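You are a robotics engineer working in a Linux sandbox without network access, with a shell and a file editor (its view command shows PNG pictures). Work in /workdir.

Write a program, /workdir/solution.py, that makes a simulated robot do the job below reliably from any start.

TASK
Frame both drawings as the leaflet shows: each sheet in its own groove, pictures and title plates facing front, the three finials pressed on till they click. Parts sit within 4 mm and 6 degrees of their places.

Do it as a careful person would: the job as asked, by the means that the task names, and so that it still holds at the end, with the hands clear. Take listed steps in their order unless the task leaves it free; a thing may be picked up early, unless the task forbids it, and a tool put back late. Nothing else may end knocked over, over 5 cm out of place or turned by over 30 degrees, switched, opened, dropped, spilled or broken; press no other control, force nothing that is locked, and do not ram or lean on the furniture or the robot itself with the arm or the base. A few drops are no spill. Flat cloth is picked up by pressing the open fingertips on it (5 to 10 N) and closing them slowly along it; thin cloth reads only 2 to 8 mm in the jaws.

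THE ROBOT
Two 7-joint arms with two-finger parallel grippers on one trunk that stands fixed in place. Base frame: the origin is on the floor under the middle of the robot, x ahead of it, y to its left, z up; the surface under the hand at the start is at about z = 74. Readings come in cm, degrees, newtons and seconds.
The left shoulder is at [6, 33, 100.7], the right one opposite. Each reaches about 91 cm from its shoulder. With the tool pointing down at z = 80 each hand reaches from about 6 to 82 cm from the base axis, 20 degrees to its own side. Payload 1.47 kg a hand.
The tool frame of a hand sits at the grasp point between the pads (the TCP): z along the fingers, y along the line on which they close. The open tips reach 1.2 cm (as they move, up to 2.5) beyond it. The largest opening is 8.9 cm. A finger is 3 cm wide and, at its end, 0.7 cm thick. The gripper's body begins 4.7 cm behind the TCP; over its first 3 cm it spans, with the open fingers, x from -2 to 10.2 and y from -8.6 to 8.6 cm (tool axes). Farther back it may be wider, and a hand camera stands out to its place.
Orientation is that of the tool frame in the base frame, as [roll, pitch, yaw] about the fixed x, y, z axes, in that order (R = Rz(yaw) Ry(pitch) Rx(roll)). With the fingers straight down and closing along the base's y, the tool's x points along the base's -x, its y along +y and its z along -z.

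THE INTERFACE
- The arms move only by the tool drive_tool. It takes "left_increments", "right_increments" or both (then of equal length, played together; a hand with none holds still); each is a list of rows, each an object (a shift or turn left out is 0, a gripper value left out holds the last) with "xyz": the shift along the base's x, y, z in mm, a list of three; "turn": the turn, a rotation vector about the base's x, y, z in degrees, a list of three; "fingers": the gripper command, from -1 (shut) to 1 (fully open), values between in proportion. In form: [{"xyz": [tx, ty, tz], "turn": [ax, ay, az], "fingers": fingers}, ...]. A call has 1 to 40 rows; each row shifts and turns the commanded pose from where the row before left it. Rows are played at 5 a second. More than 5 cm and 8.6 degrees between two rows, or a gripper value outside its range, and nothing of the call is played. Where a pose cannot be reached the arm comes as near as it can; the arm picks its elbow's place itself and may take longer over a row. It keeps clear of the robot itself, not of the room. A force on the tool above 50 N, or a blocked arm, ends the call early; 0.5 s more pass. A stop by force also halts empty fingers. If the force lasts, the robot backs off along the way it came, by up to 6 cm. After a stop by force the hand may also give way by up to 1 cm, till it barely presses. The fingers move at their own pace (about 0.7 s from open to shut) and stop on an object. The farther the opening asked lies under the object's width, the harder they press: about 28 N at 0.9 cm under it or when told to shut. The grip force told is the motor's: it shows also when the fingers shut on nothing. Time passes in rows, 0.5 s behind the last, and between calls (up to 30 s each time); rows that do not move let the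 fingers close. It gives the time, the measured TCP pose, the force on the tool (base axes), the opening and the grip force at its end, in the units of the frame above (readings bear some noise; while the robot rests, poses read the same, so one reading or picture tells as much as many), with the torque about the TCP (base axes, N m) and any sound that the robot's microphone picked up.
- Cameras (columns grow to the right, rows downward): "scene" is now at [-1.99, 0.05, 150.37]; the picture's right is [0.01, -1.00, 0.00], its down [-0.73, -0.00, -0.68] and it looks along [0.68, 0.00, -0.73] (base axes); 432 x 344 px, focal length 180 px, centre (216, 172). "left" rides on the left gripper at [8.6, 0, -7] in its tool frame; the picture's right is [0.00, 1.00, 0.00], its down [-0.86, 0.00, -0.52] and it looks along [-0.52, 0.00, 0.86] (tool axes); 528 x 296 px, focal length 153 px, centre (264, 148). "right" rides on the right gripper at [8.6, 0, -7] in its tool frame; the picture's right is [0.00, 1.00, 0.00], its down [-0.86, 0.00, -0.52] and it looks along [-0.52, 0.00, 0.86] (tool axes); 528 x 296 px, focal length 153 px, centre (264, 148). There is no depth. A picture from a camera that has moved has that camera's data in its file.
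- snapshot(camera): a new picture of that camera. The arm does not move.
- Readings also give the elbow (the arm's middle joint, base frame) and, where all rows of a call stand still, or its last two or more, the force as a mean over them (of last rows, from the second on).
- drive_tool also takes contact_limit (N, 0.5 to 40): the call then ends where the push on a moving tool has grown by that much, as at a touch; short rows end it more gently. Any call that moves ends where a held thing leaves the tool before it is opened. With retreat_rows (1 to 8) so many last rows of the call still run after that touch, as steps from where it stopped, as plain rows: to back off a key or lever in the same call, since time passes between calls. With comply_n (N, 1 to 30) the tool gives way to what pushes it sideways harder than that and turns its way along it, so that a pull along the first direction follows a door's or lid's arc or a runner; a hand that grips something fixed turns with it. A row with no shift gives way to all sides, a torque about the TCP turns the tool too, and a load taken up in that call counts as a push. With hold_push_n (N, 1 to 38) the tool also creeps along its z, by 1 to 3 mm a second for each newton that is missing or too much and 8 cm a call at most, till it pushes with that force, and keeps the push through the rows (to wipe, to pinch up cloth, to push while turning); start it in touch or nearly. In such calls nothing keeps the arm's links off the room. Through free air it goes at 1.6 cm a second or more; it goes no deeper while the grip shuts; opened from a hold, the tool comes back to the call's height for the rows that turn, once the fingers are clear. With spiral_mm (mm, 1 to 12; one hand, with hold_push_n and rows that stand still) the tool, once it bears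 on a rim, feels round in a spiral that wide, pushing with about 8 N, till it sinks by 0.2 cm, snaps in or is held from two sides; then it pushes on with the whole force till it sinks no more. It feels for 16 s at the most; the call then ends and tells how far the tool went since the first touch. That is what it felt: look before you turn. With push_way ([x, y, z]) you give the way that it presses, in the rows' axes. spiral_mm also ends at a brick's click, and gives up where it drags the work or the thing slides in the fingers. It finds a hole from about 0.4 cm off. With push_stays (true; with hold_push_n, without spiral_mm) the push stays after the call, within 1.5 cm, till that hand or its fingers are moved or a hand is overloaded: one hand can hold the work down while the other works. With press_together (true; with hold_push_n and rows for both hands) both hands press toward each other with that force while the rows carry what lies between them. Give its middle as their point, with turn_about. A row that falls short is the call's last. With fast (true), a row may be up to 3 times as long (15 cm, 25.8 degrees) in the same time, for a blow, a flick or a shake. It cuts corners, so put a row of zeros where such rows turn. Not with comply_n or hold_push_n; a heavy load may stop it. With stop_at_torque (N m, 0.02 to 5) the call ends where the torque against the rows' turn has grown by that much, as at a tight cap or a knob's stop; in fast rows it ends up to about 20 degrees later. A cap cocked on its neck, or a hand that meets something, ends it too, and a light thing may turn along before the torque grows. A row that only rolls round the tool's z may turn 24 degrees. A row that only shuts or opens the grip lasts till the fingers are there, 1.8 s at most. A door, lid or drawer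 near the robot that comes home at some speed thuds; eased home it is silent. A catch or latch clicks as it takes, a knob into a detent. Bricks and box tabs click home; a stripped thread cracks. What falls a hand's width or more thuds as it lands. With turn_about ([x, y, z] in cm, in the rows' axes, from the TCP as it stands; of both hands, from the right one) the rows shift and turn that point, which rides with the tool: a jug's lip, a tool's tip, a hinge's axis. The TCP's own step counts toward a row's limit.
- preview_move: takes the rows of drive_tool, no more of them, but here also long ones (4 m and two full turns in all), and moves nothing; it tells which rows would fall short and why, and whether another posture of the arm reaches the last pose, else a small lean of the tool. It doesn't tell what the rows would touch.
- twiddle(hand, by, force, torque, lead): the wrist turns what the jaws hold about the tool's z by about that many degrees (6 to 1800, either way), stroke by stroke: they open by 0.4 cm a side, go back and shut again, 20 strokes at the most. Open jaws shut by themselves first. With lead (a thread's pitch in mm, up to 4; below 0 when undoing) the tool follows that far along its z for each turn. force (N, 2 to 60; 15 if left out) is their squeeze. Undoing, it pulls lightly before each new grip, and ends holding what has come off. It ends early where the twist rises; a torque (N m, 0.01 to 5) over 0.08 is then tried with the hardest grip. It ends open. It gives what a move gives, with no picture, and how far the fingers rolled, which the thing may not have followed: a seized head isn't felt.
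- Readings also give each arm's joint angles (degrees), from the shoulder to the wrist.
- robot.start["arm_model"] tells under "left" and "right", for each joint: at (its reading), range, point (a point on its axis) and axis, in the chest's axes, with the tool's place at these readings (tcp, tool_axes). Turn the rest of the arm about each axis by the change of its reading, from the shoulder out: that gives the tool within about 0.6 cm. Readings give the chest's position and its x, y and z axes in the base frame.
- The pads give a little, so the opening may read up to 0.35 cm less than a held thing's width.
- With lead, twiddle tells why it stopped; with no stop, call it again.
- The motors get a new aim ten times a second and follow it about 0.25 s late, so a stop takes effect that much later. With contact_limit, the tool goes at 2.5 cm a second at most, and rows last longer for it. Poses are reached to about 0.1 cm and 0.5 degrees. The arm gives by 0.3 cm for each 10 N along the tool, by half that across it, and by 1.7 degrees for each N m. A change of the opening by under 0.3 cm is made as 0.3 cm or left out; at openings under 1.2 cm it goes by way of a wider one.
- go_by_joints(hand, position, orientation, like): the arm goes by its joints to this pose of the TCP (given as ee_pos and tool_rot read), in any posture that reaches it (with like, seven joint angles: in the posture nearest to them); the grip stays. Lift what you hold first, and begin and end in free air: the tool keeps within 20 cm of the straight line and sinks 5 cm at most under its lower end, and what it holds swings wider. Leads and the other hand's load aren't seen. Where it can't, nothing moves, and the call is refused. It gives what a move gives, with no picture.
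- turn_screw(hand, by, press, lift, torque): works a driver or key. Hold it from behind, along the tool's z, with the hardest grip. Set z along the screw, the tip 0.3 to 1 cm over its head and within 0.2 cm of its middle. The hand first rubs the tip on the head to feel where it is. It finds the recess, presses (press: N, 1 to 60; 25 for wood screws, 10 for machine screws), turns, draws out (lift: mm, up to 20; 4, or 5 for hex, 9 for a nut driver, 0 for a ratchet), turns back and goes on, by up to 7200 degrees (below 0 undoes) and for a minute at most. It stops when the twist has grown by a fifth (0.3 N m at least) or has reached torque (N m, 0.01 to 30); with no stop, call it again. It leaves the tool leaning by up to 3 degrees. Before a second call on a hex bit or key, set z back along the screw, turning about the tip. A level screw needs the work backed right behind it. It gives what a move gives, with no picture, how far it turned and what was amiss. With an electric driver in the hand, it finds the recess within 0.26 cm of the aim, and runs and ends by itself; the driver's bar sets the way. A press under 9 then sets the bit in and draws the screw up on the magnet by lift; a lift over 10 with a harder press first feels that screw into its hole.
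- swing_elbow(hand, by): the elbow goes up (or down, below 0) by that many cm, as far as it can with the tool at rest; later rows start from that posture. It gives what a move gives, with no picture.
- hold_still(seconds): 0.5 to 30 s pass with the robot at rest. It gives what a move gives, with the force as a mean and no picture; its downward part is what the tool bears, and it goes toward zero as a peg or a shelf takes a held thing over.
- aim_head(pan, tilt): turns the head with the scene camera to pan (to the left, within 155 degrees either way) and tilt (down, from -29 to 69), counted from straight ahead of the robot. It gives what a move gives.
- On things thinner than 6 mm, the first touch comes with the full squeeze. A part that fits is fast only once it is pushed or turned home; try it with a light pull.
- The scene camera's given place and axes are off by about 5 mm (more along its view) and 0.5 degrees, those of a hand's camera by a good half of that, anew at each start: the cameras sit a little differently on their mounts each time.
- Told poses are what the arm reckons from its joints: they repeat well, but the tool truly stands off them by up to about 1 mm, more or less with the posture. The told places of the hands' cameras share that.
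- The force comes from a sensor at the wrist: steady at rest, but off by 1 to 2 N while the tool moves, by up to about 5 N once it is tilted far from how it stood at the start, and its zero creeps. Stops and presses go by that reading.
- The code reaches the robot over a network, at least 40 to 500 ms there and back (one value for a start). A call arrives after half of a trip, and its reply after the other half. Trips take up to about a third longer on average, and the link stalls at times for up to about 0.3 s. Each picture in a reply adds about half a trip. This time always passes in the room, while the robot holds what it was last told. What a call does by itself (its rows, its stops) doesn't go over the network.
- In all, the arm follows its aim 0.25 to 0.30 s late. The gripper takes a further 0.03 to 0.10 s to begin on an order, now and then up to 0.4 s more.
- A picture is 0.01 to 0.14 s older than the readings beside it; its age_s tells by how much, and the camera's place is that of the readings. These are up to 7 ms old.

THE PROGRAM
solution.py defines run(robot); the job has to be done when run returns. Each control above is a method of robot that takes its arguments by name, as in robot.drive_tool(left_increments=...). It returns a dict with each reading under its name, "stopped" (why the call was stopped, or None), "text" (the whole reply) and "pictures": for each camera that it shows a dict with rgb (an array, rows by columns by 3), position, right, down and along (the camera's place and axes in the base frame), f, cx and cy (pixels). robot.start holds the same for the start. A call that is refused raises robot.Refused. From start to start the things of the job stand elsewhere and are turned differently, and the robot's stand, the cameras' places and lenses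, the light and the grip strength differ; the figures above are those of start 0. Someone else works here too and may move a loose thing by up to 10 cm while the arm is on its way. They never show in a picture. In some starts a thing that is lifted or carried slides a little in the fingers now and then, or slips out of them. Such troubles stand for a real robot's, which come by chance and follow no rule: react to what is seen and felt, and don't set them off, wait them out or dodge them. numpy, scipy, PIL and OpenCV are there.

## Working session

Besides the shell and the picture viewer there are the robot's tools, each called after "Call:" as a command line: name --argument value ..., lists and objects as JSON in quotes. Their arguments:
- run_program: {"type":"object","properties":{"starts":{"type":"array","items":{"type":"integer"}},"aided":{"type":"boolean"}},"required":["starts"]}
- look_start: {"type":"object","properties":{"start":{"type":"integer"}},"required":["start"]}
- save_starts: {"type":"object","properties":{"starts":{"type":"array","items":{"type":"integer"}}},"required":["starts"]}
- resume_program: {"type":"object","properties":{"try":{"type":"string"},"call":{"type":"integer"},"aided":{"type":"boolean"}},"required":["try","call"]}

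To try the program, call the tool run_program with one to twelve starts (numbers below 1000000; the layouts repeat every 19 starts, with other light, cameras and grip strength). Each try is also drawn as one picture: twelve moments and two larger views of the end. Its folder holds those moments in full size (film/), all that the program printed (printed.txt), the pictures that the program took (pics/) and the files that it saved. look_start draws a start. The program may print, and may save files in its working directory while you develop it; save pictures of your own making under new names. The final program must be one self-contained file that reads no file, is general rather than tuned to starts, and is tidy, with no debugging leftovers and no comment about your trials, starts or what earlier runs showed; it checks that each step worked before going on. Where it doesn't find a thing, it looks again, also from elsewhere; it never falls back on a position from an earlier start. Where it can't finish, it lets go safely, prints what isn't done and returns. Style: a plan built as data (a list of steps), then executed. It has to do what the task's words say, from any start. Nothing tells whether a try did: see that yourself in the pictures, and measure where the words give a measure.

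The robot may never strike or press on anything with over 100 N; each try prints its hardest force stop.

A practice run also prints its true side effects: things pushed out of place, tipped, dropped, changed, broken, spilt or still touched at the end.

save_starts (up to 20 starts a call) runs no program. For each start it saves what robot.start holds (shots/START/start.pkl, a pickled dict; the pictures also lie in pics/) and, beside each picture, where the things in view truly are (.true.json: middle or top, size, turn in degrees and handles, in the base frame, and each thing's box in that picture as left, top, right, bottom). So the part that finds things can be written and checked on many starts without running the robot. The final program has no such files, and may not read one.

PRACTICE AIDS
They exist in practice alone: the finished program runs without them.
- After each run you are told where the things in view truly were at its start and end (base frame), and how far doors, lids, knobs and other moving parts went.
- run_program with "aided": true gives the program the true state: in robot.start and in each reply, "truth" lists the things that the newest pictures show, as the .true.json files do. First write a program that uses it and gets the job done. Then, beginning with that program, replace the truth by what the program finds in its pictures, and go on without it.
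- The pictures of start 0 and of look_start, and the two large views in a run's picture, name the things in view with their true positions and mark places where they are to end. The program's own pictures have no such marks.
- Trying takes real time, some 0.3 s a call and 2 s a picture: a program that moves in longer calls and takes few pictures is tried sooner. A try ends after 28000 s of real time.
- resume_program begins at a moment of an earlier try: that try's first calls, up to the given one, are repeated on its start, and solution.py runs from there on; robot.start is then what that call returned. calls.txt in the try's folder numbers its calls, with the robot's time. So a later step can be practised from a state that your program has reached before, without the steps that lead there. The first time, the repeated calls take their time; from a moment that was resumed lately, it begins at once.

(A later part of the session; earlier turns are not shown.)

```bash
cd /workdir && cat src/j_plinth.py src/k_fit.py src/z_plan.py
```

```text
# ---------------------------------------------------------------------------- sliding things over the table

class Floor:
    """The room that a body has when it is slid about. A state is the place of its middle and how far it has turned."""

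    ORIGIN, FINE, CELL = np.array([0.0, -80.0]), 4, np.array([1.5, 1.5, 10.0])

    def __init__(self, body, others, front):
        self.start, self.middle = body.pose, body.middle[:2]
        free = np.zeros((160 * self.FINE, 100 * self.FINE), np.uint8)
        cv2.rectangle(free, self.cells((front, -TABLE_SIDE)).tolist(), self.cells((TABLE_BACK + 1, TABLE_SIDE)).tolist(), 1, -1)
        for shape, at in others:
            cv2.fillConvexPoly(free, cv2.convexHull(self.cells(apply(at, shape.corners)[:, :2])), 0)
        self.map = (cv2.distanceTransform(free, cv2.DIST_L2, 5) - cv2.distanceTransform(1 - free, cv2.DIST_L2, 5)) / self.FINE
        outline = apply(body.pose, body.shape.corners)[:, :2] - self.middle
        outline = outline[ConvexHull(outline).vertices] @ (1, 1j)
        self.outline = np.concatenate([np.linspace(a, b, 1 + int(abs(b - a) / 1.5)) for a, b in zip(outline, np.roll(outline, 1))])
        self.units = np.array([1, 1, np.radians(body.shape.radius / 2)])

    def cells(self, points):
        return np.round((points - self.ORIGIN) * self.FINE).astype(np.int32).clip(0, (100 * self.FINE - 1, 160 * self.FINE - 1))

    def room(self, states):
        points = (states[..., :2] @ (1, 1j))[..., None] + np.exp(1j * np.radians(states[..., 2:])) * self.outline
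        cells = self.cells(np.stack([points.real, points.imag], axis=-1))
        return self.map[cells[..., 1], cells[..., 0]].min(axis=-1)

    def pose(self, state):
        return shift(*state[:2]) @ spin(Z, state[2]) @ shift(*-self.middle) @ self.start

    def state(self, at):
        change = at @ inverse(self.start)
        return np.r_[apply(change, np.r_[self.middle, 0])[:2], bearing(change[:3, 0])]

    def courses(self, goals):
        """For each state that can be reached, cheapest first: its cost and the poses on the way to it."""
        home = np.r_[self.middle, 0]
        low = np.r_[((15, -TABLE_SIDE) - self.middle) // self.CELL[:2], -27].astype(int)
        steps = np.moveaxis(np.indices((48, int(2 * TABLE_SIDE / self.CELL[1]) + 2, 55)), 0, -1)
        states = home + (steps + low) * self.CELL
        rooms = np.array([self.room(layer) for layer in states])
        least = min(self.room(home) - 0.5, 0.3)
        tolls = np.where(rooms > least, 1 + 3 * (2 - rooms).clip(0) ** 2, np.inf).ravel()
        nodes = np.arange(rooms.size).reshape(rooms.shape)
        pairs = [(np.delete(nodes, -1, axis).ravel(), np.delete(nodes, 0, axis).ravel()) for axis in range(3)]
        costs = np.concatenate([(tolls[a] + tolls[b]) / 2 * size for (a, b), size in zip(pairs, self.CELL * self.units)])
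        graph = sparse.csr_matrix((costs, np.concatenate(pairs, axis=1)), shape=(rooms.size,) * 2)
        totals, before = dijkstra(graph, directed=False, indices=nodes[tuple(-low)], return_predecessors=True)
        goals = [goal + (0, 0, whole) for goal in goals for whole in (-360, 0, 360) if abs(goal[2] + whole) < 270]
        ends = [nodes[tuple((np.round((goal - home) / self.CELL).astype(int) - low).clip(0, np.array(nodes.shape) - 1))] for goal in goals]
        for node, goal in sorted(zip(ends, goals), key=lambda pair: totals[pair[0]]):
            if np.isfinite(totals[node]):
                chain = [node]
                while before[chain[-1]] >= 0:
                    chain.append(before[chain[-1]])
                yield totals[node], self.straightened(np.vstack([states.reshape(-1, 3)[chain[::-1]], goal]))

    def straightened(self, states):
        rooms, first, poses = self.room(states), 0, [self.start]
        while first < len(states) - 1:
            for last in range(len(states) - 1, first, -1):
                line = np.linspace(states[first], states[last], 2 + int(np.linalg.norm((states[last] - states[first]) * self.units)))
                if self.room(line).mean() > min(rooms[first:last + 1].mean(), 2.0) - 0.3 and (
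                        self.room(line).min() > min(rooms[first:last + 1].min(), 1.5) - 0.2):
                    break
            poses += map(self.pose, line[1:])
            first = last
        return poses


def best_shove(shop, body, course, holds):
    """The hand, hold and tool poses by which a body is slid the farthest along a course in comfort."""
    best = (np.inf, None)
    marks = sorted({*range(0, len(course), 3), len(course) - 1})
    for hand, hold in itertools.product(shop.hands.values(), holds):
        obstacles, tools = shop.obstacles(hand, body), [at @ hold.tool for at in course]
        fingers, cost = gripper(hold.opening), hold.cost + 0.01 * np.dot(apart(tools[0], hand.park), (10, 1))
        if cost > best[0] or min(obstacles.gap(fingers, moved(tools[0], z * Z)) for z in (0.5, 3, 6)) < 0.4:
            continue
        for joints in postures(hand, tools[0], obstacles):
            worst = strain(joints)
            for mark in marks[1:]:
                joints = hand.chain.follow([tools[mark]], joints)
                if joints is None or obstacles.gap(fingers, moved(tools[mark], 0.5 * Z)) < 0.4 or cost + worst > best[0]:
                    break
                worst = max(worst, strain(joints))
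                total = cost + worst + (10 + 40 * (1 - mark / marks[-1]) if mark < marks[-1] else 0)
                best = min(best, (total, (hand, hold, course[:mark + 1])), key=lambda pair: pair[0])
    if best[1] is None:
        raise Trouble(f"there is no way to slide the {body.name}")
    return best[1]


def socket_holds():
    """Ways to pinch the plinth between its front and a socket, with the corner of one fingertip in the socket."""
    result = []
    for socket, tilt, side in itertools.product((0, -1, 1), (30, -30), (1, -1)):
        way = apply(spin(Y, tilt), -Z)
        corner = (socket * POST_PITCH - 0.32 * np.sign(way[0]), -2.08, -0.42)
        tool = frame(corner, way, side * X)
        result.append(Hold(tool @ shift(1.5 * np.sign(tool[2, 0]), 0, -tip_reach(6.2)), 5.05, 6.2, 8 * abs(socket) + 2 * (tool[2, 0] < 0)))
    return result


def shove_plinth(shop, hand, hold, course):
    plinth = shop.plinth
    travel(shop, hand, above(shop, hand, course[0] @ hold.tool, hold.opening), hold.opening, [at @ hold.tool for at in course[::4]])
    anchor(shop, plinth, shop.look(hand.side), apply(course[0] @ hold.tool, 2 * Z))
    error = inverse(course[0]) @ levelled(plinth.pose, PLINTH_TOP)
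    tools = [at @ blend(error, SAME, min(i / 6, 1)) @ hold.tool for i, at in enumerate(course)]
    hand.move(moved(tools[0], 1.0 * Z))
    hand.move(tools[0], pace=0.25, contact_limit=3)
    if hand.pose[2, 3] < tools[0][2, 3] + 0.2:
        hand.fingers(0)
        if abs(hand.opening - hold.width) < 0.4:
            with contextlib.suppress(Slipped):
                hand.move(*tools[1:], contact_limit=25)
            plinth.put(levelled(hand.pose @ inverse(hold.tool), PLINTH_TOP))
        hand.fingers(hold.opening)
    hand.nudge(7 * Z, rest=1)
    anchor(shop, plinth, shop.look(hand.side), plinth.middle)


def bring_plinth(shop):
    """Slides the plinth to where both hands work well, with its front to the robot."""
    x, y, _ = np.array([body.middle for body in shop.racks.values()]).T
    place = shift(np.clip(x.min() - 10, 48, 54), y.mean(), PLINTH_TOP) @ spin(Z, -90)
    for _ in range(8):
        shop.plinth.put(levelled(shop.plinth.pose, PLINTH_TOP))
        way, turn = apart(shop.plinth.pose, place)
        if way < 3.5 and turn < 8 and abs(shop.plinth.pose[1, 3] - place[1, 3]) < 1.5:
            return
        floor = Floor(shop.plinth, shop.things(shop.plinth), TABLE_FRONT)
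        _, course = next(floor.courses([floor.state(moved(place, x * X)) for x in (0, -1.5, -3)]), (None, None))
        if course is None:
            raise Trouble("the plinth is hemmed in")
        shove_plinth(shop, *best_shove(shop, shop.plinth, course, socket_holds()))
    raise Trouble("the plinth does not come to its place")


# ---------------------------------------------------------------------------- taking and fitting parts

def seat_of(shop, part):
    return shop.plinth.pose @ part.seat


def locate(shop, part):
    """Makes sure of where a part is before it is reached for."""
    if part.known and (part.carrier is not None or inspect(shop, part)):
        return
    if part.known:
        part.lose()
    spot = part.last_seen[:3, 3]
    hand = shop.hands_for(spot)[0]
    views = overview(shop, hand, spot)
    for carrier, place in ((shop.racks[part.side], part.home), (shop.plinth, part.seat)):
        if apart(carrier.pose @ place, part.last_seen)[0] < 22 and presence(shop, part, views, carrier.pose @ place) > 0.55:
            part.put(carrier.pose @ place, carrier)
            return
    for wider in (None, *shop.hands.values()):
        if wider is not None:
            park(shop, hand)
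            hand = wider
            views += [view for x in (45, 68) for view in overview(shop, hand, (x, 28 * hand.sign), (0, 90))]
        seen = hunt(shop, part, views, *((spot, 26) if wider is None else ()))
        if seen.merit > 0.45:
            part.put(seen.pose)
            if inspect(shop, part):
                return
            part.lose()
    raise Trouble(f"the {part.name} is not to be found")


def best_carry(shop, part, start, target, inside):
    """Tries the hand on the part's side, and the other one where that is awkward."""
    best = None
    for extra, hand in zip((0, 12), shop.hands_for(apply(start, part.shape.middle))):
        if best is None or best.cost > 30:
            carry = plan_carry(shop, hand, part, start, target, inside)
            if carry is not None and (best is None or carry.cost + extra < best.cost):
                best = carry._replace(cost=carry.cost + extra)
    return best


def free_places(shop, part, hand):
    """Poses in which a part can rest on the table near a hand, clear of all else."""
    others = Obstacles(shop.things(part))
    for rest, yaw in itertools.product(part.kind.rests + [levelled_off(part.pose)], range(0, 360, 45)):
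        at = spin(Z, yaw) @ rest @ pose(-part.shape.middle)
        at = moved(at, (TABLE - underside(part.shape, at)) * Z)
        spots = [moved(at, (x, y * hand.sign, 0)) for x, y in ((38, 32), (36, 42), (36, 24), (46, 46))]
        yield from [spot for spot in spots if others.gap(part.shape, spot) > 3.5][:1]


def levelled_off(at):
    """The turn of a pose, with whichever of its axes is most nearly upright set quite upright."""
    up = np.sign(at[2, :3]) * (np.abs(at[2, :3]) == np.abs(at[2, :3]).max())
    return pose(axes=Rotation.align_vectors([Z], [up])[0].as_matrix())


def stopover(shop, part):
    """A carry to a place on the table from which the part can be taken to its seat, and that place; or None."""
    hand, best = shop.hands_for(part.middle)[0], (np.inf, None)
    for place in free_places(shop, part, hand):
        if part.shape is POST and place[2, 2] > 0.9:
            continue
        first = plan_carry(shop, hand, part, part.pose, place, 0.3)
        if first is not None and first.cost < best[0]:
            second = plan_carry(shop, hand, part, place, seat_of(shop, part), part.kind.inside)
            if second is not None and first.cost + second.cost < best[0]:
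                best = (first.cost + second.cost, (first, place))
    return best[1]


def confirm(shop, part, view):
    """Corrects a part's place by a view from just above it. Raises if it is no longer there."""
    if part.carrier is not None:
        anchor(shop, part.carrier, view, part.middle)
        there = presence(shop, part, [view], part.pose) > 0.3
    else:
        fit = fit_edges([(part.shape, SAME)], part.pose, [0.12, 0.12, 0.05, 0.3, 0.3, 1.0], [view], shop.things(part), pose(part.middle))
        there = Evidence([view], part.shape.colours[0], shop.things(part)).overlap(Placed(part.shape, fit.pose)) * fit.share > 0.15
        part.put(fit.pose)
    if not there:
        part.lose()
        raise Trouble(f"the {part.name} is not where it was")


def take(shop, part, carry):
    """Grips a part and lifts it out."""
    hand, hold = carry.hand, carry.hold
    grip = inverse(part.pose) @ carry.take
    part.shunned.append((hand, carry.take))
    travel(shop, hand, above(shop, hand, carry.take, hold.opening), hold.opening, [at_height(carry.leave, carry.take[2, 3] + 10)])
    confirm(shop, part, shop.look(hand.side))
    goal = part.pose @ grip
    hand.move(*map(hand.chain.within_reach, stations(hand.aim, at_height(goal, hand.aim[2, 3] - 1.2), pace=1.0)), rest=1)
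    descent = [*map(hand.chain.within_reach, stations(hand.aim, goal, pace=0.5)[:-1]), goal]
    hand.move(*map(hand.corrected, descent), contact_limit=5)
    if hand.pose[2, 3] < goal[2, 3] + 0.35:
        missed = untwist(inverse(hand.pose) @ goal) * (1, 0, 1, 0, 1, 0)
        hand.fingers(0)
        if abs(hand.opening - hold.width) < min(0.4, 0.6 * hold.width):
            part.doubt = (0.07, part.kind.wobble) if part.carrier is not None else (0.12, max(part.kind.wobble, 1.0))
            part.place = part.gripped = twist(missed) @ inverse(grip)
            part.carrier = hand
            part.shunned.pop()
            hand.nudge(2.0 * Z, pace=0.7)
            return
        hand.fingers(hold.opening)
    hand.move(above(shop, hand, goal, hold.opening))
    part.lose()
    raise Trouble(f"the {part.name} could not be gripped")


def check_grip(hand, part):
    if hand.opening < 0.12:
        raise Slipped(f"the {hand.side} hand lost the {part.name}")


def measure(shop, hand, part):
    """Looks at the frame and at how the part sits in the fingers."""
    check_grip(hand, part)
    mouth = apply(seat_of(shop, part), (part.kind.mouth + part.shape.low[2]) * Z)
    views = [shop.look(hand.side)]
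    anchor(shop, shop.plinth, views[0], mouth)
    if part.shape.radius > 8 and part.kind is not TOP_RAIL:
        scene = shop.look("scene")
        fit = refit(shop, shop.plinth, [scene], shop.plinth.pose, [0.15, 0.15, 0.15, 0.02, 0.02, 0.02], pose(mouth))
        if fit.share > 0.5:
            scene.camera.offset = inverse(scene.told) @ shop.plinth.pose @ inverse(fit.pose) @ scene.pose
            views.append(scene)
    others, pieces = shop.things(part), [(part.shape, SAME)]
    spread = [part.doubt[0], 0.02, 0.15, 0.1, part.doubt[1], 0.15]
    fits = [(fit_edges(pieces, moved(hand.pose @ part.gripped, -slide * Z), spread, views, others, hand.pose), slide)
            for slide in np.arange(0, 3, 0.4)]
    fit, _ = max(fits, key=lambda pair: pair[0].support * (1 - 0.03 * (pair[1] > 0)))
    if fit.share > 0.3:
        part.put(fit.pose, hand)


def aim_over_seat(shop, hand, part, height, offset=(0, 0)):
    """The pose to tell the hand so that its part stands this high over the seat."""
    seat = seat_of(shop, part)
    target = min((seat @ turn for turn in part.kind.alike), key=lambda at: apart(at, part.pose)[1])
    return hand.corrected(moved(target, seat[:3, :3] @ (*offset, height)) @ inverse(part.place))


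def height_over_seat(shop, part):
    return (inverse(seat_of(shop, part)) @ part.pose)[2, 3]


def lowest_height(shop, hand, part):
    """How near to its seat the part can be brought before the fingers meet something."""
    obstacles = shop.obstacles(hand, part)
    return next((z for z in np.arange(-0.3, part.kind.mouth, 0.1)
                 if obstacles.gap(gripper(round(hand.opening, 1)), aim_over_seat(shop, hand, part, z)) > 0.1), part.kind.mouth)


def insert(shop, hand, part, carry):
    """Brings the held part over its seat and lowers it in; where it meets a rim, tries beside that spot."""
    kind = part.kind
    hover = moved(carry.leave, (kind.mouth + SLIDE + 1.0) * Z)
    if kind is TOP_RAIL:
        hover = moved(hover, -4.5 * shop.plinth.pose[:3, 1])
    travel(shop, hand, above(shop, hand, moved(hover, -3 * Z), carry.hold.opening))
    measure(shop, hand, part)
    if kind is TOP_RAIL:
        hand.move(aim_over_seat(shop, hand, part, height_over_seat(shop, part)))
    hand.move(aim_over_seat(shop, hand, part, kind.mouth + 1.0), pace=1.0, contact_limit=5)
    for count in range(24):
        if count % 6 == 0:
            hand.move(rest=1)
            measure(shop, hand, part)
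        offset = 0.6 * np.sqrt(count) * heading(137.5 * count)[:2] * kind.play
        floor = lowest_height(shop, hand, part)
        hand.move(aim_over_seat(shop, hand, part, kind.mouth + 0.35, offset), pace=1.0, rest=1)
        first = max(floor, kind.mouth - 1.2)
        met = hand.move(aim_over_seat(shop, hand, part, first, offset), pace=0.2, contact_limit=3.5)
        if not met and first > floor:
            hand.nudge((floor - first) * Z, pace=0.5 if first - floor > 2 else 0.2, contact_limit=6)
        check_grip(hand, part)
        if height_over_seat(shop, part) < kind.inside:
            return
        hand.nudge((kind.mouth + 0.5 - height_over_seat(shop, part)) * Z, pace=1.0)
    raise Trouble(f"the {part.name} does not go in")


def let_go(shop, hand, opening):
    hand.fingers(opening)
    hand.nudge(1.5 * Z, pace=0.7)
    hand.move(above(shop, hand, hand.aim, opening), rest=1)


def set_down(shop, hand, part, place, opening):
    """Lowers the held part onto the table."""
    goal = place @ inverse(part.place)
    travel(shop, hand, above(shop, hand, moved(goal, 1.5 * Z), opening))
    hand.move(moved(goal, -0.5 * Z), pace=0.25, contact_limit=3)
    check_grip(hand, part)
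    part.put(place)
    let_go(shop, hand, opening)


def check_seated(shop, hand, part):
    view = shop.look(hand.side)
    anchor(shop, shop.plinth, view, part.middle)
    if presence(shop, part, [view], part.pose) < 0.3:
        part.lose()
        raise Trouble(f"the {part.name} is not in its place")


def fit_part(shop, name):
    """Takes a part from where it is and puts it into its seat."""
    part = shop.parts[name]
    for _ in range(3):
        locate(shop, part)
        if part.carrier is shop.plinth:
            return
        carry = best_carry(shop, part, part.pose, seat_of(shop, part), part.kind.inside)
        if carry is not None:
            break
        detour = stopover(shop, part)
        if detour is None:
            raise Trouble(f"the {name} cannot be taken as it lies")
        take(shop, part, detour[0])
        set_down(shop, detour[0].hand, part, detour[1], detour[0].hold.opening)
    else:
        raise Trouble(f"the {name} does not come to lie well")
    take(shop, part, carry)
    insert(shop, carry.hand, part, carry)
    part.place, part.carrier = part.seat, shop.plinth
    let_go(shop, carry.hand, carry.hold.opening)
    check_seated(shop, carry.hand, part)


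def press_finial(shop, name):
    """Presses a finial down with the shut fingertips till it clicks."""
    part = shop.parts[name]
    top = apply(part.pose, FINIAL.high[2] * Z)
    hand = shop.hands_for(top + 3 * SIGNS[part.side] * Y)[0]
    touch = pointing_down(top + tip_reach(0) * Z, bearing(top - hand.chain.points[0]))
    travel(shop, hand, above(shop, hand, touch, 3.0), 3.0)
    check_seated(shop, hand, part)
    touch = pose(apply(part.pose, FINIAL.high[2] * Z) + tip_reach(0) * Z, touch[:3, :3])
    hand.move(moved(touch, 1.2 * Z), opening=0.0, rest=3)
    free = hand.force
    shop.link.heard("snap")
    hand.move(moved(touch, -0.6 * Z), pace=0.2, contact_limit=3)
    start, clicked = hand.pose, False
    for _ in range(16):
        clicked, push = shop.link.heard("snap"), (hand.force - free)[2]
        if clicked or push > 46.5 or hand.pose[2, 3] < touch[2, 3] - 1.5:
            break
        drift = (start[:3, 3] - hand.pose[:3, 3]) * (1, 1, 0)
        hand.nudge(drift - np.clip((48 - push) * 0.04, 0.1, 0.4) * Z, pace=0.12, rest=1)
    hand.move(moved(start, 0.5 * Z), pace=0.7)
    hand.move(above(shop, hand, start, 0.0))
    if not clicked:
        raise Trouble(f"the {name} did not click")


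# ---------------------------------------------------------------------------- the plan

Step = namedtuple("Step", "words action arguments")
TRIES = 5


def clear_hands(shop):
    for hand in shop.hands.values():
        park(shop, hand)


def make_plan():
    """The leaflet's steps in their order."""
    def fit(name):
        return Step(f"fit the {name}", fit_part, (name,))

    steps = [Step("find the kit", survey, ()), Step("set the plinth ready", bring_plinth, ())]
    steps += [fit(f"{place} post") for place in ("left", "right", "middle")]
    steps += [fit(f"{side} {layer}") for layer in ("backing", "drawing", "mount", "pane") for side in SIGNS]
    steps += [fit("rail")]
    for place in ("right", "middle", "left"):
        steps += [fit(f"{place} finial"), Step(f"press the {place} finial home", press_finial, (f"{place} finial",))]
    steps += [fit(f"{side} title plate") for side in SIGNS]
    return steps + [Step("take the hands clear", clear_hands, ())]


def regain(shop):
    """After trouble: empties the hands safely, takes them out of the way and looks for what has been moved."""
    for hand in shop.hands.values():
        hand.aim = hand.pose
        for part in shop.carried_by(hand):
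            if hand.opening < 0.12:
                part.lose()
            else:
                hand.nudge((part.kind.mouth + 1) * Z * 0.3)
                place = next(free_places(shop, part, hand))
                set_down(shop, hand, part, place, min(hand.opening + 2, FULL_OPENING))
    clear_hands(shop)
    if shop.doubted:
        find_stands(shop, shop.doubted)
        shop.doubted.clear()


def attempt(shop, step):
    """Does one step, trying again after trouble; tells whether it is done."""
    for _ in range(TRIES):
        try:
            step.action(shop, *step.arguments)
            return True
        except Trouble as trouble:
            print(f"{step.words}: {trouble}")
        try:
            regain(shop)
        except Trouble as trouble:
            print(f"{step.words}: {trouble}")
    return False


def run(robot):
    shop, steps = Shop(robot), make_plan()
    for index, step in enumerate(steps):
        if not attempt(shop, step):
            print("Not done: " + "; ".join(left.words for left in steps[index:]))
            return
    print("The frame is built.")
```

Call:
run_program --starts '[0,3,4,6,8,9,10,15,18,2]' --aided true

```text
start 0: the program ran to its end; ended at 858 s after 444 calls; force stops 0; side effects: none; picture: runs/019_start0/film.png
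truly, at the start (base frame, cm): frame plinth middle [64.2, 3.3, 75.2], turned -112.0 degrees; end post middle [69.0, 29.0, 82.9], turned -90.0 degrees; middle post middle [69.0, 23.2, 82.9], turned -90.0 degrees; end post middle [66.8, -41.7, 82.6], turned -72.0 degrees; glazing pane middle [65.5, 39.0, 81.1], turned -90.0 degrees; window mount middle [60.8, 39.0, 81.2], turned -90.0 degrees; pot study middle [56.5, 39.0, 81.1], turned -90.0 degrees; backing board middle [70.0, 39.0, 81.1], turned -90.0 degrees; gold title plate middle [56.5, 29.0, 76.4], turned -90.0 degrees; glazing pane middle [65.5, -33.0, 81.1], turned -90.0 degrees; window mount middle [60.8, -33.0, 81.2], turned -90.0 degrees; leaf study middle [56.5, -33.0, 81.1], turned -90.0 degrees; backing board middle [70.0, -33.0, 81.1], turned -90.0 degrees; silver title plate middle [56.5, -23.0, 76.4], turned -90.0 degrees; top rail middle [67.0, -17.1, 77.2], turned 0.0 degrees; finial middle [62.0, 29.0, 77.3], turned -90.0 degrees
truly, at the end (base frame, cm): frame plinth middle [54.0, 3.0, 75.2], turned -92.0 degrees; end post middle [55.9, 15.1, 83.5], turned -92.0 degrees; middle post middle [55.4, 3.0, 83.5], turned -92.0 degrees; end post middle [55.0, -9.2, 83.5], turned 87.0 degrees; glazing pane middle [54.7, 9.2, 83.2], turned -92.0 degrees; window mount middle [55.3, 9.1, 83.2], turned -92.0 degrees; pot study middle [55.9, 9.1, 83.2], turned -92.0 degrees; gold title plate middle [51.1, 9.2, 76.8], turned -92.0 degrees; glazing pane middle [54.3, -3.0, 83.2], turned -92.0 degrees; window mount middle [54.9, -3.2, 83.2], turned -92.0 degrees; leaf study middle [55.5, -3.2, 83.2], turned -92.0 degrees; silver title plate middle [50.7, -3.0, 76.8], turned -92.0 degrees; top rail middle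 [55.5, 2.9, 90.6], turned -92.0 degrees; finial middle [55.9, 15.2, 92.7], turned -93.0 degrees
fit the right finial: the right hand finds no way to [ 57. -10.  99.]
The frame is built.
calls 444 views 113 cpu 67

start 3: the program ran to its end; ended at 882 s after 487 calls; force stops 0; side effects: none; picture: runs/019_start3/film.png
truly, at the start (base frame, cm): frame plinth middle [63.2, 10.7, 75.2], turned 164.0 degrees; end post middle [68.3, 35.9, 82.9], turned -91.0 degrees; middle post middle [68.2, 30.1, 82.9], turned -91.0 degrees; end post middle [72.7, -30.2, 76.9], turned 133.0 degrees; glazing pane middle [65.0, 46.0, 81.1], turned -91.0 degrees; window mount middle [60.4, 46.1, 81.2], turned -91.0 degrees; pot study middle [56.0, 46.2, 81.1], turned -91.0 degrees; backing board middle [69.5, 45.9, 81.1], turned -91.0 degrees; gold title plate middle [55.8, 36.2, 76.4], turned -91.0 degrees; glazing pane middle [65.5, -28.0, 81.1], turned -90.0 degrees; window mount middle [60.8, -28.0, 81.2], turned -90.0 degrees; leaf study middle [56.5, -28.0, 81.1], turned -90.0 degrees; backing board middle [69.7, -28.0, 81.1], turned -90.0 degrees; silver title plate middle [56.5, -18.0, 76.4], turned -90.0 degrees; top rail middle [67.0, -12.1, 77.2], turned 0.0 degrees; finial middle [61.3, 36.1, 77.3], turned -91.0 degrees
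truly, at the end (base frame, cm): frame plinth middle [54.0, 8.6, 75.2], turned -90.0 degrees; end post middle [55.4, 20.8, 83.5], turned -91.0 degrees; middle post middle [55.4, 8.7, 83.5], turned -90.0 degrees; end post middle [55.3, -3.6, 83.5], turned 89.0 degrees; glazing pane middle [54.5, 14.8, 83.2], turned -90.0 degrees; window mount middle [55.1, 14.7, 83.2], turned -90.0 degrees; pot study middle [55.7, 14.7, 83.2], turned -90.0 degrees; gold title plate middle [50.9, 14.7, 76.8], turned -90.0 degrees; glazing pane middle [54.5, 2.6, 83.2], turned -90.0 degrees; window mount middle [55.0, 2.5, 83.2], turned -90.0 degrees; leaf study middle [55.7, 2.6, 83.2], turned -90.0 degrees; silver title plate middle [50.8, 2.5, 76.8], turned -90.0 degrees; top rail middle [55.4, 8.6, 90.6], turned -90.0 degrees; finial middle [55.4, 8.7, 92.7], turned -128.0 degrees; finial middle [55.3, -3.6, 92.7], turned 129.0 degrees
fit the right post: the right hand finds no way to [56. -5. 94.]
The frame is built.
calls 487 views 119 cpu 148

start 4: the program ran to its end; ended at 361 s after 104 calls; force stops 0; side effects: drape was pushed out of place; picture: runs/019_start4/film.png
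truly, at the start (base frame, cm): frame plinth middle [63.1, 2.8, 75.2], turned -90.0 degrees; end post middle [73.2, 57.2, 75.8], turned -98.0 degrees; middle post middle [69.0, 23.2, 82.9], turned -90.0 degrees; end post middle [68.7, -23.3, 82.9], turned 89.0 degrees; glazing pane middle [65.5, 39.0, 81.1], turned -90.0 degrees; window mount middle [60.8, 39.0, 81.2], turned -90.0 degrees; pot study middle [56.5, 39.0, 81.1], turned -90.0 degrees; backing board middle [70.0, 39.0, 81.1], turned -90.0 degrees; gold title plate middle [56.5, 29.0, 76.4], turned -90.0 degrees; glazing pane middle [65.1, -33.3, 81.1], turned -91.0 degrees; window mount middle [60.4, -33.3, 81.2], turned -91.0 degrees; leaf study middle [56.1, -33.2, 81.1], turned -91.0 degrees; backing board middle [69.6, -33.4, 81.1], turned -91.0 degrees; silver title plate middle [56.2, -23.2, 76.4], turned -91.0 degrees; top rail middle [66.7, -17.4, 77.2], turned -1.0 degrees; finial middle [62.0, 29.0, 77.3], turned -90.0 degrees
truly, at the end (base frame, cm): frame plinth middle [54.0, 2.8, 75.2], turned -90.0 degrees; end post middle [37.2, 32.4, 82.8], turned 0.0 degrees; middle post middle [69.0, 23.2, 82.9], turned -90.0 degrees; end post middle [68.7, -23.3, 82.9], turned 89.0 degrees; glazing pane middle [65.5, 39.0, 81.1], turned -90.0 degrees; window mount middle [61.2, 39.0, 81.2], turned -90.0 degrees; pot study middle [56.2, 39.0, 81.1], turned -90.0 degrees; backing board middle [70.0, 39.0, 81.1], turned -90.0 degrees; gold title plate middle [56.5, 29.0, 76.4], turned -90.0 degrees; glazing pane middle [65.1, -33.3, 81.1], turned -91.0 degrees; window mount middle [60.4, -33.3, 81.2], turned -91.0 degrees; leaf study middle [56.1, -33.2, 81.1], turned -91.0 degrees; backing board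 middle [69.6, -33.4, 81.1], turned -91.0 degrees; silver title plate middle [56.2, -23.2, 76.4], turned -91.0 degrees; top rail middle [66.7, -17.4, 77.2], turned -1.0 degrees; blue drape middle [43.5, 30.9, 75.3], its own corners [[39.1, 35.3, 74.4], [51.6, 39.3, 74.4], [32.8, 27.8, 75.0], [39.5, 31.5, 74.2]], 20% lying open
fit the left post: the left hand lost what it held
fit the left post: the left hand finds no way to [56. 15. 93.]
Not done: fit the left post; fit the right post; fit the middle post; fit the left backing; fit the right backing; fit the left drawing; fit the right drawing; fit the left mount; fit the right mount; fit the left pane; fit the right pane; fit the rail; fit the right finial; press the right finial home; fit the middle finial; press the middle finial home; fit the left finial; press the left finial home; fit the left title plate; fit the right title plate; take the hands clear
calls 104 views 27 cpu 260

start 6: the program ran to its end; ended at 610 s after 360 calls; force stops 0; side effects: none; picture: runs/019_start6/film.png
truly, at the start (base frame, cm): frame plinth middle [65.2, 1.5, 75.2], turned -150.0 degrees; end post middle [69.0, 29.0, 82.9], turned -90.0 degrees; middle post middle [69.0, 23.2, 82.9], turned -90.0 degrees; end post middle [69.0, -23.0, 82.9], turned 90.0 degrees; glazing pane middle [65.5, 39.0, 81.1], turned -90.0 degrees; window mount middle [60.8, 39.0, 81.2], turned -90.0 degrees; pot study middle [56.5, 39.0, 81.1], turned -90.0 degrees; backing board middle [70.0, 39.0, 81.1], turned -90.0 degrees; gold title plate middle [56.5, 29.0, 76.4], turned -90.0 degrees; glazing pane middle [65.5, -33.0, 81.1], turned -90.0 degrees; window mount middle [60.8, -33.0, 81.2], turned -90.0 degrees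; leaf study middle [56.5, -33.0, 81.1], turned -90.0 degrees; backing board middle [70.0, -33.0, 81.1], turned -90.0 degrees; silver title plate middle [56.5, -23.0, 76.4], turned -90.0 degrees; top rail middle [67.0, -17.1, 77.2], turned 0.0 degrees; finial middle [60.1, 28.1, 76.7], turned 89.0 degrees
truly, at the end (base frame, cm): frame plinth middle [54.1, 2.9, 75.2], turned -91.0 degrees; end post middle [55.6, 15.1, 83.5], turned -92.0 degrees; middle post middle [55.5, 2.9, 83.5], turned -91.0 degrees; end post middle [55.2, -9.3, 83.5], turned 90.0 degrees; glazing pane middle [54.6, 9.1, 83.2], turned -91.0 degrees; window mount middle [55.3, 8.9, 83.2], turned -91.0 degrees; pot study middle [55.8, 9.0, 83.2], turned -91.0 degrees; backing board middle [56.5, 9.0, 83.2], turned -91.0 degrees; gold title plate middle [56.5, 29.0, 76.4], turned -90.0 degrees; glazing pane middle [54.4, -3.2, 83.2], turned -91.0 degrees; window mount middle [55.1, -3.2, 83.2], turned -91.0 degrees; leaf study middle [55.7, -3.2, 83.2], turned -91.0 degrees; silver title plate middle [56.5, -23.0, 76.4], turned -90.0 degrees; top rail middle [55.5, 2.9, 90.6], turned -91.0 degrees; finial middle [59.0, 28.1, 76.7], turned 91.0 degrees; finial middle [55.5, 2.9, 92.7], turned -152.0 degrees
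set the plinth ready: the plinth is not where it was
fit the left finial: the left hand finds no way to [57. 17. 98.]
fit the left finial: the left hand finds no way to [36. 32. 81.]
e
    confirm(shop, part, shop.look(hand.side))
    ~~~~~~~^^^^^^^^^^^^^^^^^^^^^^^^^^^^^^^^^^
  File "solution.py", line 1616, in confirm
    anchor(shop, part.carrier, view, part.middle)
    ~~~~~~^^^^^^^^^^^^^^^^^^^^^^^^^^^^^^^^^^^^^^^
  File "solution.py", line 1905, in g
    try: r=f(*a,**k)
           ~^^^^^^^^
  File "solution.py", line 1277, in anchor
    fit = refit(shop, body, [view], start, [0.2, 0.2, 0.015, 0.04, 0.04, 0.6], about)
  File "solution.py", line 1238, in refit
    return fit_edges(pieces_of(shop, body), start, spread, views, shop.things(body, *shop.carried_by(body)), about, focus)
                     ~~~~~~~~~^^^^^^^^^^^^
  File "solution.py", line 1233, in pieces_of
    return [(body.shape, SAME)] + [(part.shape, part.place) for part in shop.carried_by(body) if part.kind is not PANE]
             ^^^^^^^^^^
AttributeError: 'Hand' object has no attribute 'shape'

calls 360 views 99 cpu 50

start 8: the program ran to its end; ended at 19 s after 18 calls; force stops 0; side effects: none; picture: runs/019_start8/film.png
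truly, at the start (base frame, cm): frame plinth middle [68.9, -17.1, 75.2], turned -3.0 degrees; end post middle [74.0, 19.0, 82.9], turned -90.0 degrees; middle post middle [74.0, 13.2, 82.9], turned -90.0 degrees; end post middle [74.0, -33.0, 82.9], turned 90.0 degrees; glazing pane middle [70.5, 29.0, 81.1], turned -90.0 degrees; window mount middle [65.8, 29.0, 81.2], turned -90.0 degrees; pot study middle [61.5, 29.0, 81.1], turned -90.0 degrees; backing board middle [75.0, 29.0, 81.1], turned -90.0 degrees; gold title plate middle [61.5, 19.0, 76.4], turned -90.0 degrees; glazing pane middle [70.5, -43.0, 81.1], turned -90.0 degrees; window mount middle [65.8, -43.0, 81.2], turned -90.0 degrees; leaf study middle [61.5, -43.0, 81.1], turned -90.0 degrees; backing board middle [75.0, -43.0, 81.1], turned -90.0 degrees; silver title plate middle [61.5, -33.0, 76.4], turned -90.0 degrees; top rail middle [72.0, -27.1, 77.2], turned 0.0 degrees; finial middle [67.0, 19.0, 77.3], turned -90.0 degrees
truly, at the end (base frame, cm): frame plinth middle [68.9, -17.1, 75.2], turned -3.0 degrees; end post middle [74.0, 19.0, 82.9], turned -90.0 degrees; middle post middle [74.0, 13.2, 82.9], turned -90.0 degrees; end post middle [74.0, -33.0, 82.9], turned 90.0 degrees; glazing pane middle [70.5, 29.0, 81.1], turned -90.0 degrees; window mount middle [65.8, 29.0, 81.2], turned -90.0 degrees; pot study middle [61.5, 29.0, 81.1], turned -90.0 degrees; backing board middle [75.0, 29.0, 81.1], turned -90.0 degrees; gold title plate middle [61.5, 19.0, 76.4], turned -90.0 degrees; glazing pane middle [70.5, -43.0, 81.1], turned -90.0 degrees; window mount middle [65.8, -43.0, 81.2], turned -90.0 degrees; leaf study middle [61.5, -43.0, 81.1], turned -90.0 degrees; backing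 board middle [75.0, -43.0, 81.1], turned -90.0 degrees; silver title plate middle [61.5, -33.0, 76.4], turned -90.0 degrees; top rail middle [72.0, -27.1, 77.2], turned 0.0 degrees; finial middle [67.0, 13.2, 77.3], turned -90.0 degrees
find the kit: the right rack is not to be seen
find the kit: the right rack is not to be seen
Not done: find the kit; set the plinth ready; fit the left post; fit the right post; fit the middle post; fit the left backing; fit the right backing; fit the left drawing; fit the right drawing; fit the left mount; fit the right mount; fit the left pane; fit the right pane; fit the rail; fit the right finial; press the right finial home; fit the middle finial; press the middle finial home; fit the left finial; press the left finial home; fit the left title plate; fit the right title plate; take the hands clear
calls 18 views 8 cpu 4

start 9: the program ran to its end; ended at 712 s after 432 calls; force stops 0; side effects: none; picture: runs/019_start9/film.png
truly, at the start (base frame, cm): frame plinth middle [61.3, 0.5, 75.2], turned -178.0 degrees; end post middle [68.4, 24.0, 82.9], turned -92.0 degrees; middle post middle [68.2, 18.2, 82.9], turned -92.0 degrees; end post middle [61.6, -45.2, 82.5], turned -78.0 degrees; glazing pane middle [65.4, 34.1, 81.1], turned -92.0 degrees; window mount middle [60.7, 34.3, 81.2], turned -92.0 degrees; pot study middle [56.4, 34.5, 81.1], turned -92.0 degrees; backing board middle [69.9, 33.9, 81.1], turned -92.0 degrees; gold title plate middle [56.0, 24.5, 76.4], turned -92.0 degrees; glazing pane middle [65.5, -38.0, 81.1], turned -90.0 degrees; window mount middle [61.0, -37.9, 81.2], turned -90.0 degrees; leaf study middle [56.5, -38.0, 81.1], turned -90.0 degrees; backing board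 middle [70.0, -38.0, 81.1], turned -90.0 degrees; silver title plate middle [56.5, -28.0, 76.4], turned -90.0 degrees; top rail middle [67.0, -22.1, 77.2], turned 0.0 degrees; finial middle [61.6, 22.3, 76.7], turned -37.0 degrees
truly, at the end (base frame, cm): frame plinth middle [54.2, -2.0, 75.2], turned -94.0 degrees; end post middle [56.5, 10.0, 83.5], turned -94.0 degrees; middle post middle [55.6, -2.1, 83.5], turned -94.0 degrees; end post middle [54.7, -14.3, 83.5], turned 86.0 degrees; glazing pane middle [55.2, 3.9, 83.2], turned -94.0 degrees; window mount middle [55.8, 4.0, 83.2], turned -94.0 degrees; pot study middle [56.4, 3.9, 83.2], turned -94.0 degrees; backing board middle [57.0, 3.9, 83.2], turned -94.0 degrees; gold title plate middle [51.6, 4.3, 76.8], turned -95.0 degrees; glazing pane middle [54.3, -8.1, 83.2], turned -94.0 degrees; window mount middle [54.9, -8.2, 83.2], turned -94.0 degrees; leaf study middle [55.5, -8.2, 83.2], turned -94.0 degrees; backing board middle [56.1, -8.3, 83.2], turned -94.0 degrees; silver title plate middle [50.6, -7.9, 76.8], turned -94.0 degrees; top rail middle [55.6, -2.1, 90.6], turned -94.0 degrees; finial middle [56.5, 10.0, 92.7], turned -68.0 degrees
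The frame is built.
calls 432 views 110 cpu 47

start 10: the program ran to its end; ended at 888 s after 462 calls; force stops 0; side effects: none; picture: runs/019_start10/film.png
truly, at the start (base frame, cm): frame plinth middle [66.5, 3.8, 75.2], turned 101.0 degrees; end post middle [68.6, 30.5, 82.9], turned -91.0 degrees; middle post middle [68.6, 24.7, 82.9], turned -91.0 degrees; end post middle [69.0, -23.0, 82.9], turned 90.0 degrees; glazing pane middle [65.3, 40.6, 81.1], turned -91.0 degrees; window mount middle [60.6, 40.7, 81.2], turned -91.0 degrees; pot study middle [56.3, 40.7, 81.1], turned -91.0 degrees; backing board middle [69.8, 40.5, 81.1], turned -91.0 degrees; gold title plate middle [56.1, 30.7, 76.4], turned -91.0 degrees; glazing pane middle [65.5, -33.0, 81.1], turned -90.0 degrees; window mount middle [60.8, -33.0, 81.2], turned -90.0 degrees; leaf study middle [56.5, -33.0, 81.1], turned -90.0 degrees; backing board middle [70.0, -33.0, 81.1], turned -90.0 degrees; silver title plate middle [56.5, -23.0, 76.4], turned -90.0 degrees; top rail middle [67.0, -17.1, 77.2], turned 0.0 degrees; finial middle [63.0, 30.2, 76.7], turned -9.0 degrees
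truly, at the end (base frame, cm): frame plinth middle [54.0, 3.9, 75.2], turned -91.0 degrees; end post middle [55.6, 16.1, 83.5], turned -90.0 degrees; middle post middle [55.5, 3.9, 83.5], turned -91.0 degrees; end post middle [55.3, -8.3, 83.5], turned 90.0 degrees; glazing pane middle [54.6, 10.0, 83.2], turned -91.0 degrees; window mount middle [55.3, 10.0, 83.2], turned -91.0 degrees; pot study middle [55.9, 10.0, 83.2], turned -91.0 degrees; gold title plate middle [51.0, 10.0, 76.8], turned -91.0 degrees; glazing pane middle [54.5, -2.3, 83.2], turned -91.0 degrees; window mount middle [55.0, -2.2, 83.2], turned -91.0 degrees; leaf study middle [55.7, -2.2, 83.2], turned -91.0 degrees; silver title plate middle [50.8, -2.2, 76.8], turned -90.0 degrees; top rail middle [55.5, 3.9, 90.6], turned -91.0 degrees; finial middle [55.6, 16.1, 92.7], turned -113.0 degrees; finial middle [55.3, -8.3, 92.7], turned 113.0 degrees
fit the left title plate: the left hand finds no way to [56. 31. 82.]
The frame is built.
calls 462 views 119 cpu 213

start 15: the program ran to its end; ended at 123 s after 48 calls; force stops 0; side effects: none; picture: runs/019_start15/film.png
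truly, at the start (base frame, cm): frame plinth middle [57.7, -5.6, 75.2], turned -17.0 degrees; end post middle [63.9, 27.1, 82.9], turned -88.0 degrees; middle post middle [64.2, 21.3, 82.9], turned -88.0 degrees; end post middle [63.2, -29.5, 82.9], turned 93.0 degrees; glazing pane middle [60.1, 37.0, 81.1], turned -88.0 degrees; window mount middle [55.4, 36.8, 81.2], turned -88.0 degrees; pot study middle [51.1, 36.6, 81.1], turned -88.0 degrees; backing board middle [64.6, 37.1, 81.1], turned -88.0 degrees; gold title plate middle [51.5, 26.6, 76.4], turned -88.0 degrees; glazing pane middle [60.2, -39.7, 81.1], turned -87.0 degrees; window mount middle [55.5, -39.9, 81.2], turned -87.0 degrees; leaf study middle [51.2, -40.1, 81.1], turned -87.0 degrees; backing board middle [64.7, -39.4, 81.1], turned -87.0 degrees; silver title plate middle [50.7, -30.1, 76.4], turned -87.0 degrees; top rail middle [60.9, -23.7, 77.2], turned 3.0 degrees; finial middle [58.5, 28.5, 76.7], turned 38.0 degrees
truly, at the end (base frame, cm): frame plinth middle [53.5, -1.3, 75.2], turned -52.0 degrees; end post middle [63.9, 27.1, 82.9], turned -88.0 degrees; middle post middle [64.2, 21.3, 82.9], turned -88.0 degrees; end post middle [63.2, -29.5, 82.9], turned 93.0 degrees; glazing pane middle [60.1, 37.0, 81.1], turned -88.0 degrees; window mount middle [55.4, 36.8, 81.2], turned -88.0 degrees; pot study middle [51.1, 36.6, 81.1], turned -88.0 degrees; backing board middle [64.6, 37.1, 81.1], turned -88.0 degrees; gold title plate middle [51.5, 26.6, 76.4], turned -88.0 degrees; glazing pane middle [60.2, -39.7, 81.1], turned -87.0 degrees; window mount middle [55.5, -39.9, 81.2], turned -87.0 degrees; leaf study middle [51.2, -40.1, 81.1], turned -87.0 degrees; backing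 board middle [64.7, -39.4, 81.1], turned -87.0 degrees; silver title plate middle [50.7, -30.1, 76.4], turned -87.0 degrees; top rail middle [60.9, -23.7, 77.2], turned 3.0 degrees; finial middle [58.5, 28.5, 76.7], turned 38.0 degrees
set the plinth ready: the plinth is not where it was
set the plinth ready: the plinth is not where it was
Not done: set the plinth ready; fit the left post; fit the right post; fit the middle post; fit the left backing; fit the right backing; fit the left drawing; fit the right drawing; fit the left mount; fit the right mount; fit the left pane; fit the right pane; fit the rail; fit the right finial; press the right finial home; fit the middle finial; press the middle finial home; fit the left finial; press the left finial home; fit the left title plate; fit the right title plate; take the hands clear
calls 48 views 17 cpu 15

start 18: the program ran to its end; ended at 838 s after 465 calls; force stops 0; side effects: none; picture: runs/019_start18/film.png
truly, at the start (base frame, cm): frame plinth middle [60.9, 2.2, 75.2], turned -62.0 degrees; end post middle [64.0, 29.0, 82.9], turned -90.0 degrees; middle post middle [55.5, 47.8, 82.6], turned 56.0 degrees; end post middle [63.9, -25.0, 82.9], turned 89.0 degrees; glazing pane middle [60.5, 39.0, 81.1], turned -90.0 degrees; window mount middle [55.8, 39.0, 81.2], turned -90.0 degrees; pot study middle [51.5, 39.0, 81.1], turned -90.0 degrees; backing board middle [65.0, 39.0, 81.1], turned -90.0 degrees; gold title plate middle [51.5, 29.0, 76.4], turned -90.0 degrees; glazing pane middle [60.2, -35.0, 81.1], turned -91.0 degrees; window mount middle [55.6, -34.9, 81.2], turned -91.0 degrees; leaf study middle [51.2, -34.8, 81.1], turned -91.0 degrees; backing board middle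 [64.7, -35.0, 81.1], turned -91.0 degrees; silver title plate middle [51.4, -24.8, 76.4], turned -91.0 degrees; top rail middle [62.0, -19.1, 77.2], turned -1.0 degrees; finial middle [58.9, 27.7, 76.7], turned 29.0 degrees
truly, at the end (base frame, cm): frame plinth middle [51.9, 2.0, 75.2], turned -89.0 degrees; end post middle [53.1, 14.2, 83.5], turned -90.0 degrees; middle post middle [53.3, 2.1, 83.5], turned -89.0 degrees; end post middle [53.5, -10.1, 83.5], turned 92.0 degrees; glazing pane middle [52.2, 8.2, 83.2], turned -89.0 degrees; window mount middle [52.9, 8.1, 83.2], turned -89.0 degrees; pot study middle [53.5, 8.1, 83.2], turned -89.0 degrees; backing board middle [54.1, 8.2, 83.2], turned -89.0 degrees; gold title plate middle [48.7, 8.1, 76.8], turned -89.0 degrees; glazing pane middle [52.5, -4.1, 83.2], turned -89.0 degrees; window mount middle [53.1, -4.0, 83.2], turned -89.0 degrees; leaf study middle [53.8, -4.0, 83.2], turned -89.0 degrees; backing board middle [54.4, -4.0, 83.2], turned -89.0 degrees; silver title plate middle [48.9, -4.2, 76.8], turned -88.0 degrees; top rail middle [53.3, 2.1, 90.6], turned -89.0 degrees; finial middle [53.1, 14.2, 92.7], turned -129.0 degrees
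The frame is built.
calls 465 views 116 cpu 138

start 2: the program ran to its end; ended at 694 s after 424 calls; force stops 0; side effects: none; picture: runs/019_start2/film.png
truly, at the start (base frame, cm): frame plinth middle [57.7, -1.2, 75.2], turned -174.0 degrees; end post middle [64.0, 29.0, 82.9], turned -90.0 degrees; middle post middle [64.0, 23.2, 82.9], turned -90.0 degrees; end post middle [64.0, -23.0, 82.9], turned 90.0 degrees; glazing pane middle [60.5, 39.0, 81.1], turned -90.0 degrees; window mount middle [55.8, 39.0, 81.2], turned -90.0 degrees; pot study middle [51.5, 39.0, 81.1], turned -90.0 degrees; backing board middle [65.0, 39.0, 81.1], turned -90.0 degrees; gold title plate middle [51.5, 29.0, 76.4], turned -90.0 degrees; glazing pane middle [60.5, -33.0, 81.1], turned -90.0 degrees; window mount middle [55.8, -33.0, 81.2], turned -90.0 degrees; leaf study middle [51.5, -33.0, 81.1], turned -90.0 degrees; backing board middle [65.0, -33.0, 81.1], turned -90.0 degrees; silver title plate middle [51.5, -23.0, 76.4], turned -90.0 degrees; top rail middle [62.0, -17.1, 77.2], turned 0.0 degrees; finial middle [57.0, 29.0, 77.3], turned -90.0 degrees
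truly, at the end (base frame, cm): frame plinth middle [51.7, 3.1, 75.2], turned -98.0 degrees; end post middle [54.9, 15.0, 83.5], turned -99.0 degrees; middle post middle [53.1, 2.9, 83.5], turned -99.0 degrees; end post middle [51.3, -9.1, 83.5], turned 81.0 degrees; glazing pane middle [53.1, 9.2, 83.2], turned -98.0 degrees; window mount middle [53.7, 9.0, 83.2], turned -98.0 degrees; pot study middle [54.3, 9.0, 83.2], turned -98.0 degrees; backing board middle [54.9, 8.9, 83.2], turned -98.0 degrees; gold title plate middle [49.5, 9.6, 76.8], turned -99.0 degrees; glazing pane middle [51.3, -3.0, 83.2], turned -98.0 degrees; window mount middle [51.9, -3.1, 83.2], turned -98.0 degrees; leaf study middle [52.5, -3.1, 83.2], turned -98.0 degrees; backing board middle [53.1, -3.2, 83.2], turned -98.0 degrees; silver title plate middle [47.7, -2.5, 76.8], turned -98.0 degrees; top rail middle [53.1, 2.9, 90.6], turned 82.0 degrees; finial middle [54.9, 15.0, 92.7], turned -99.0 degrees
The frame is built.
calls 424 views 106 cpu 32
```

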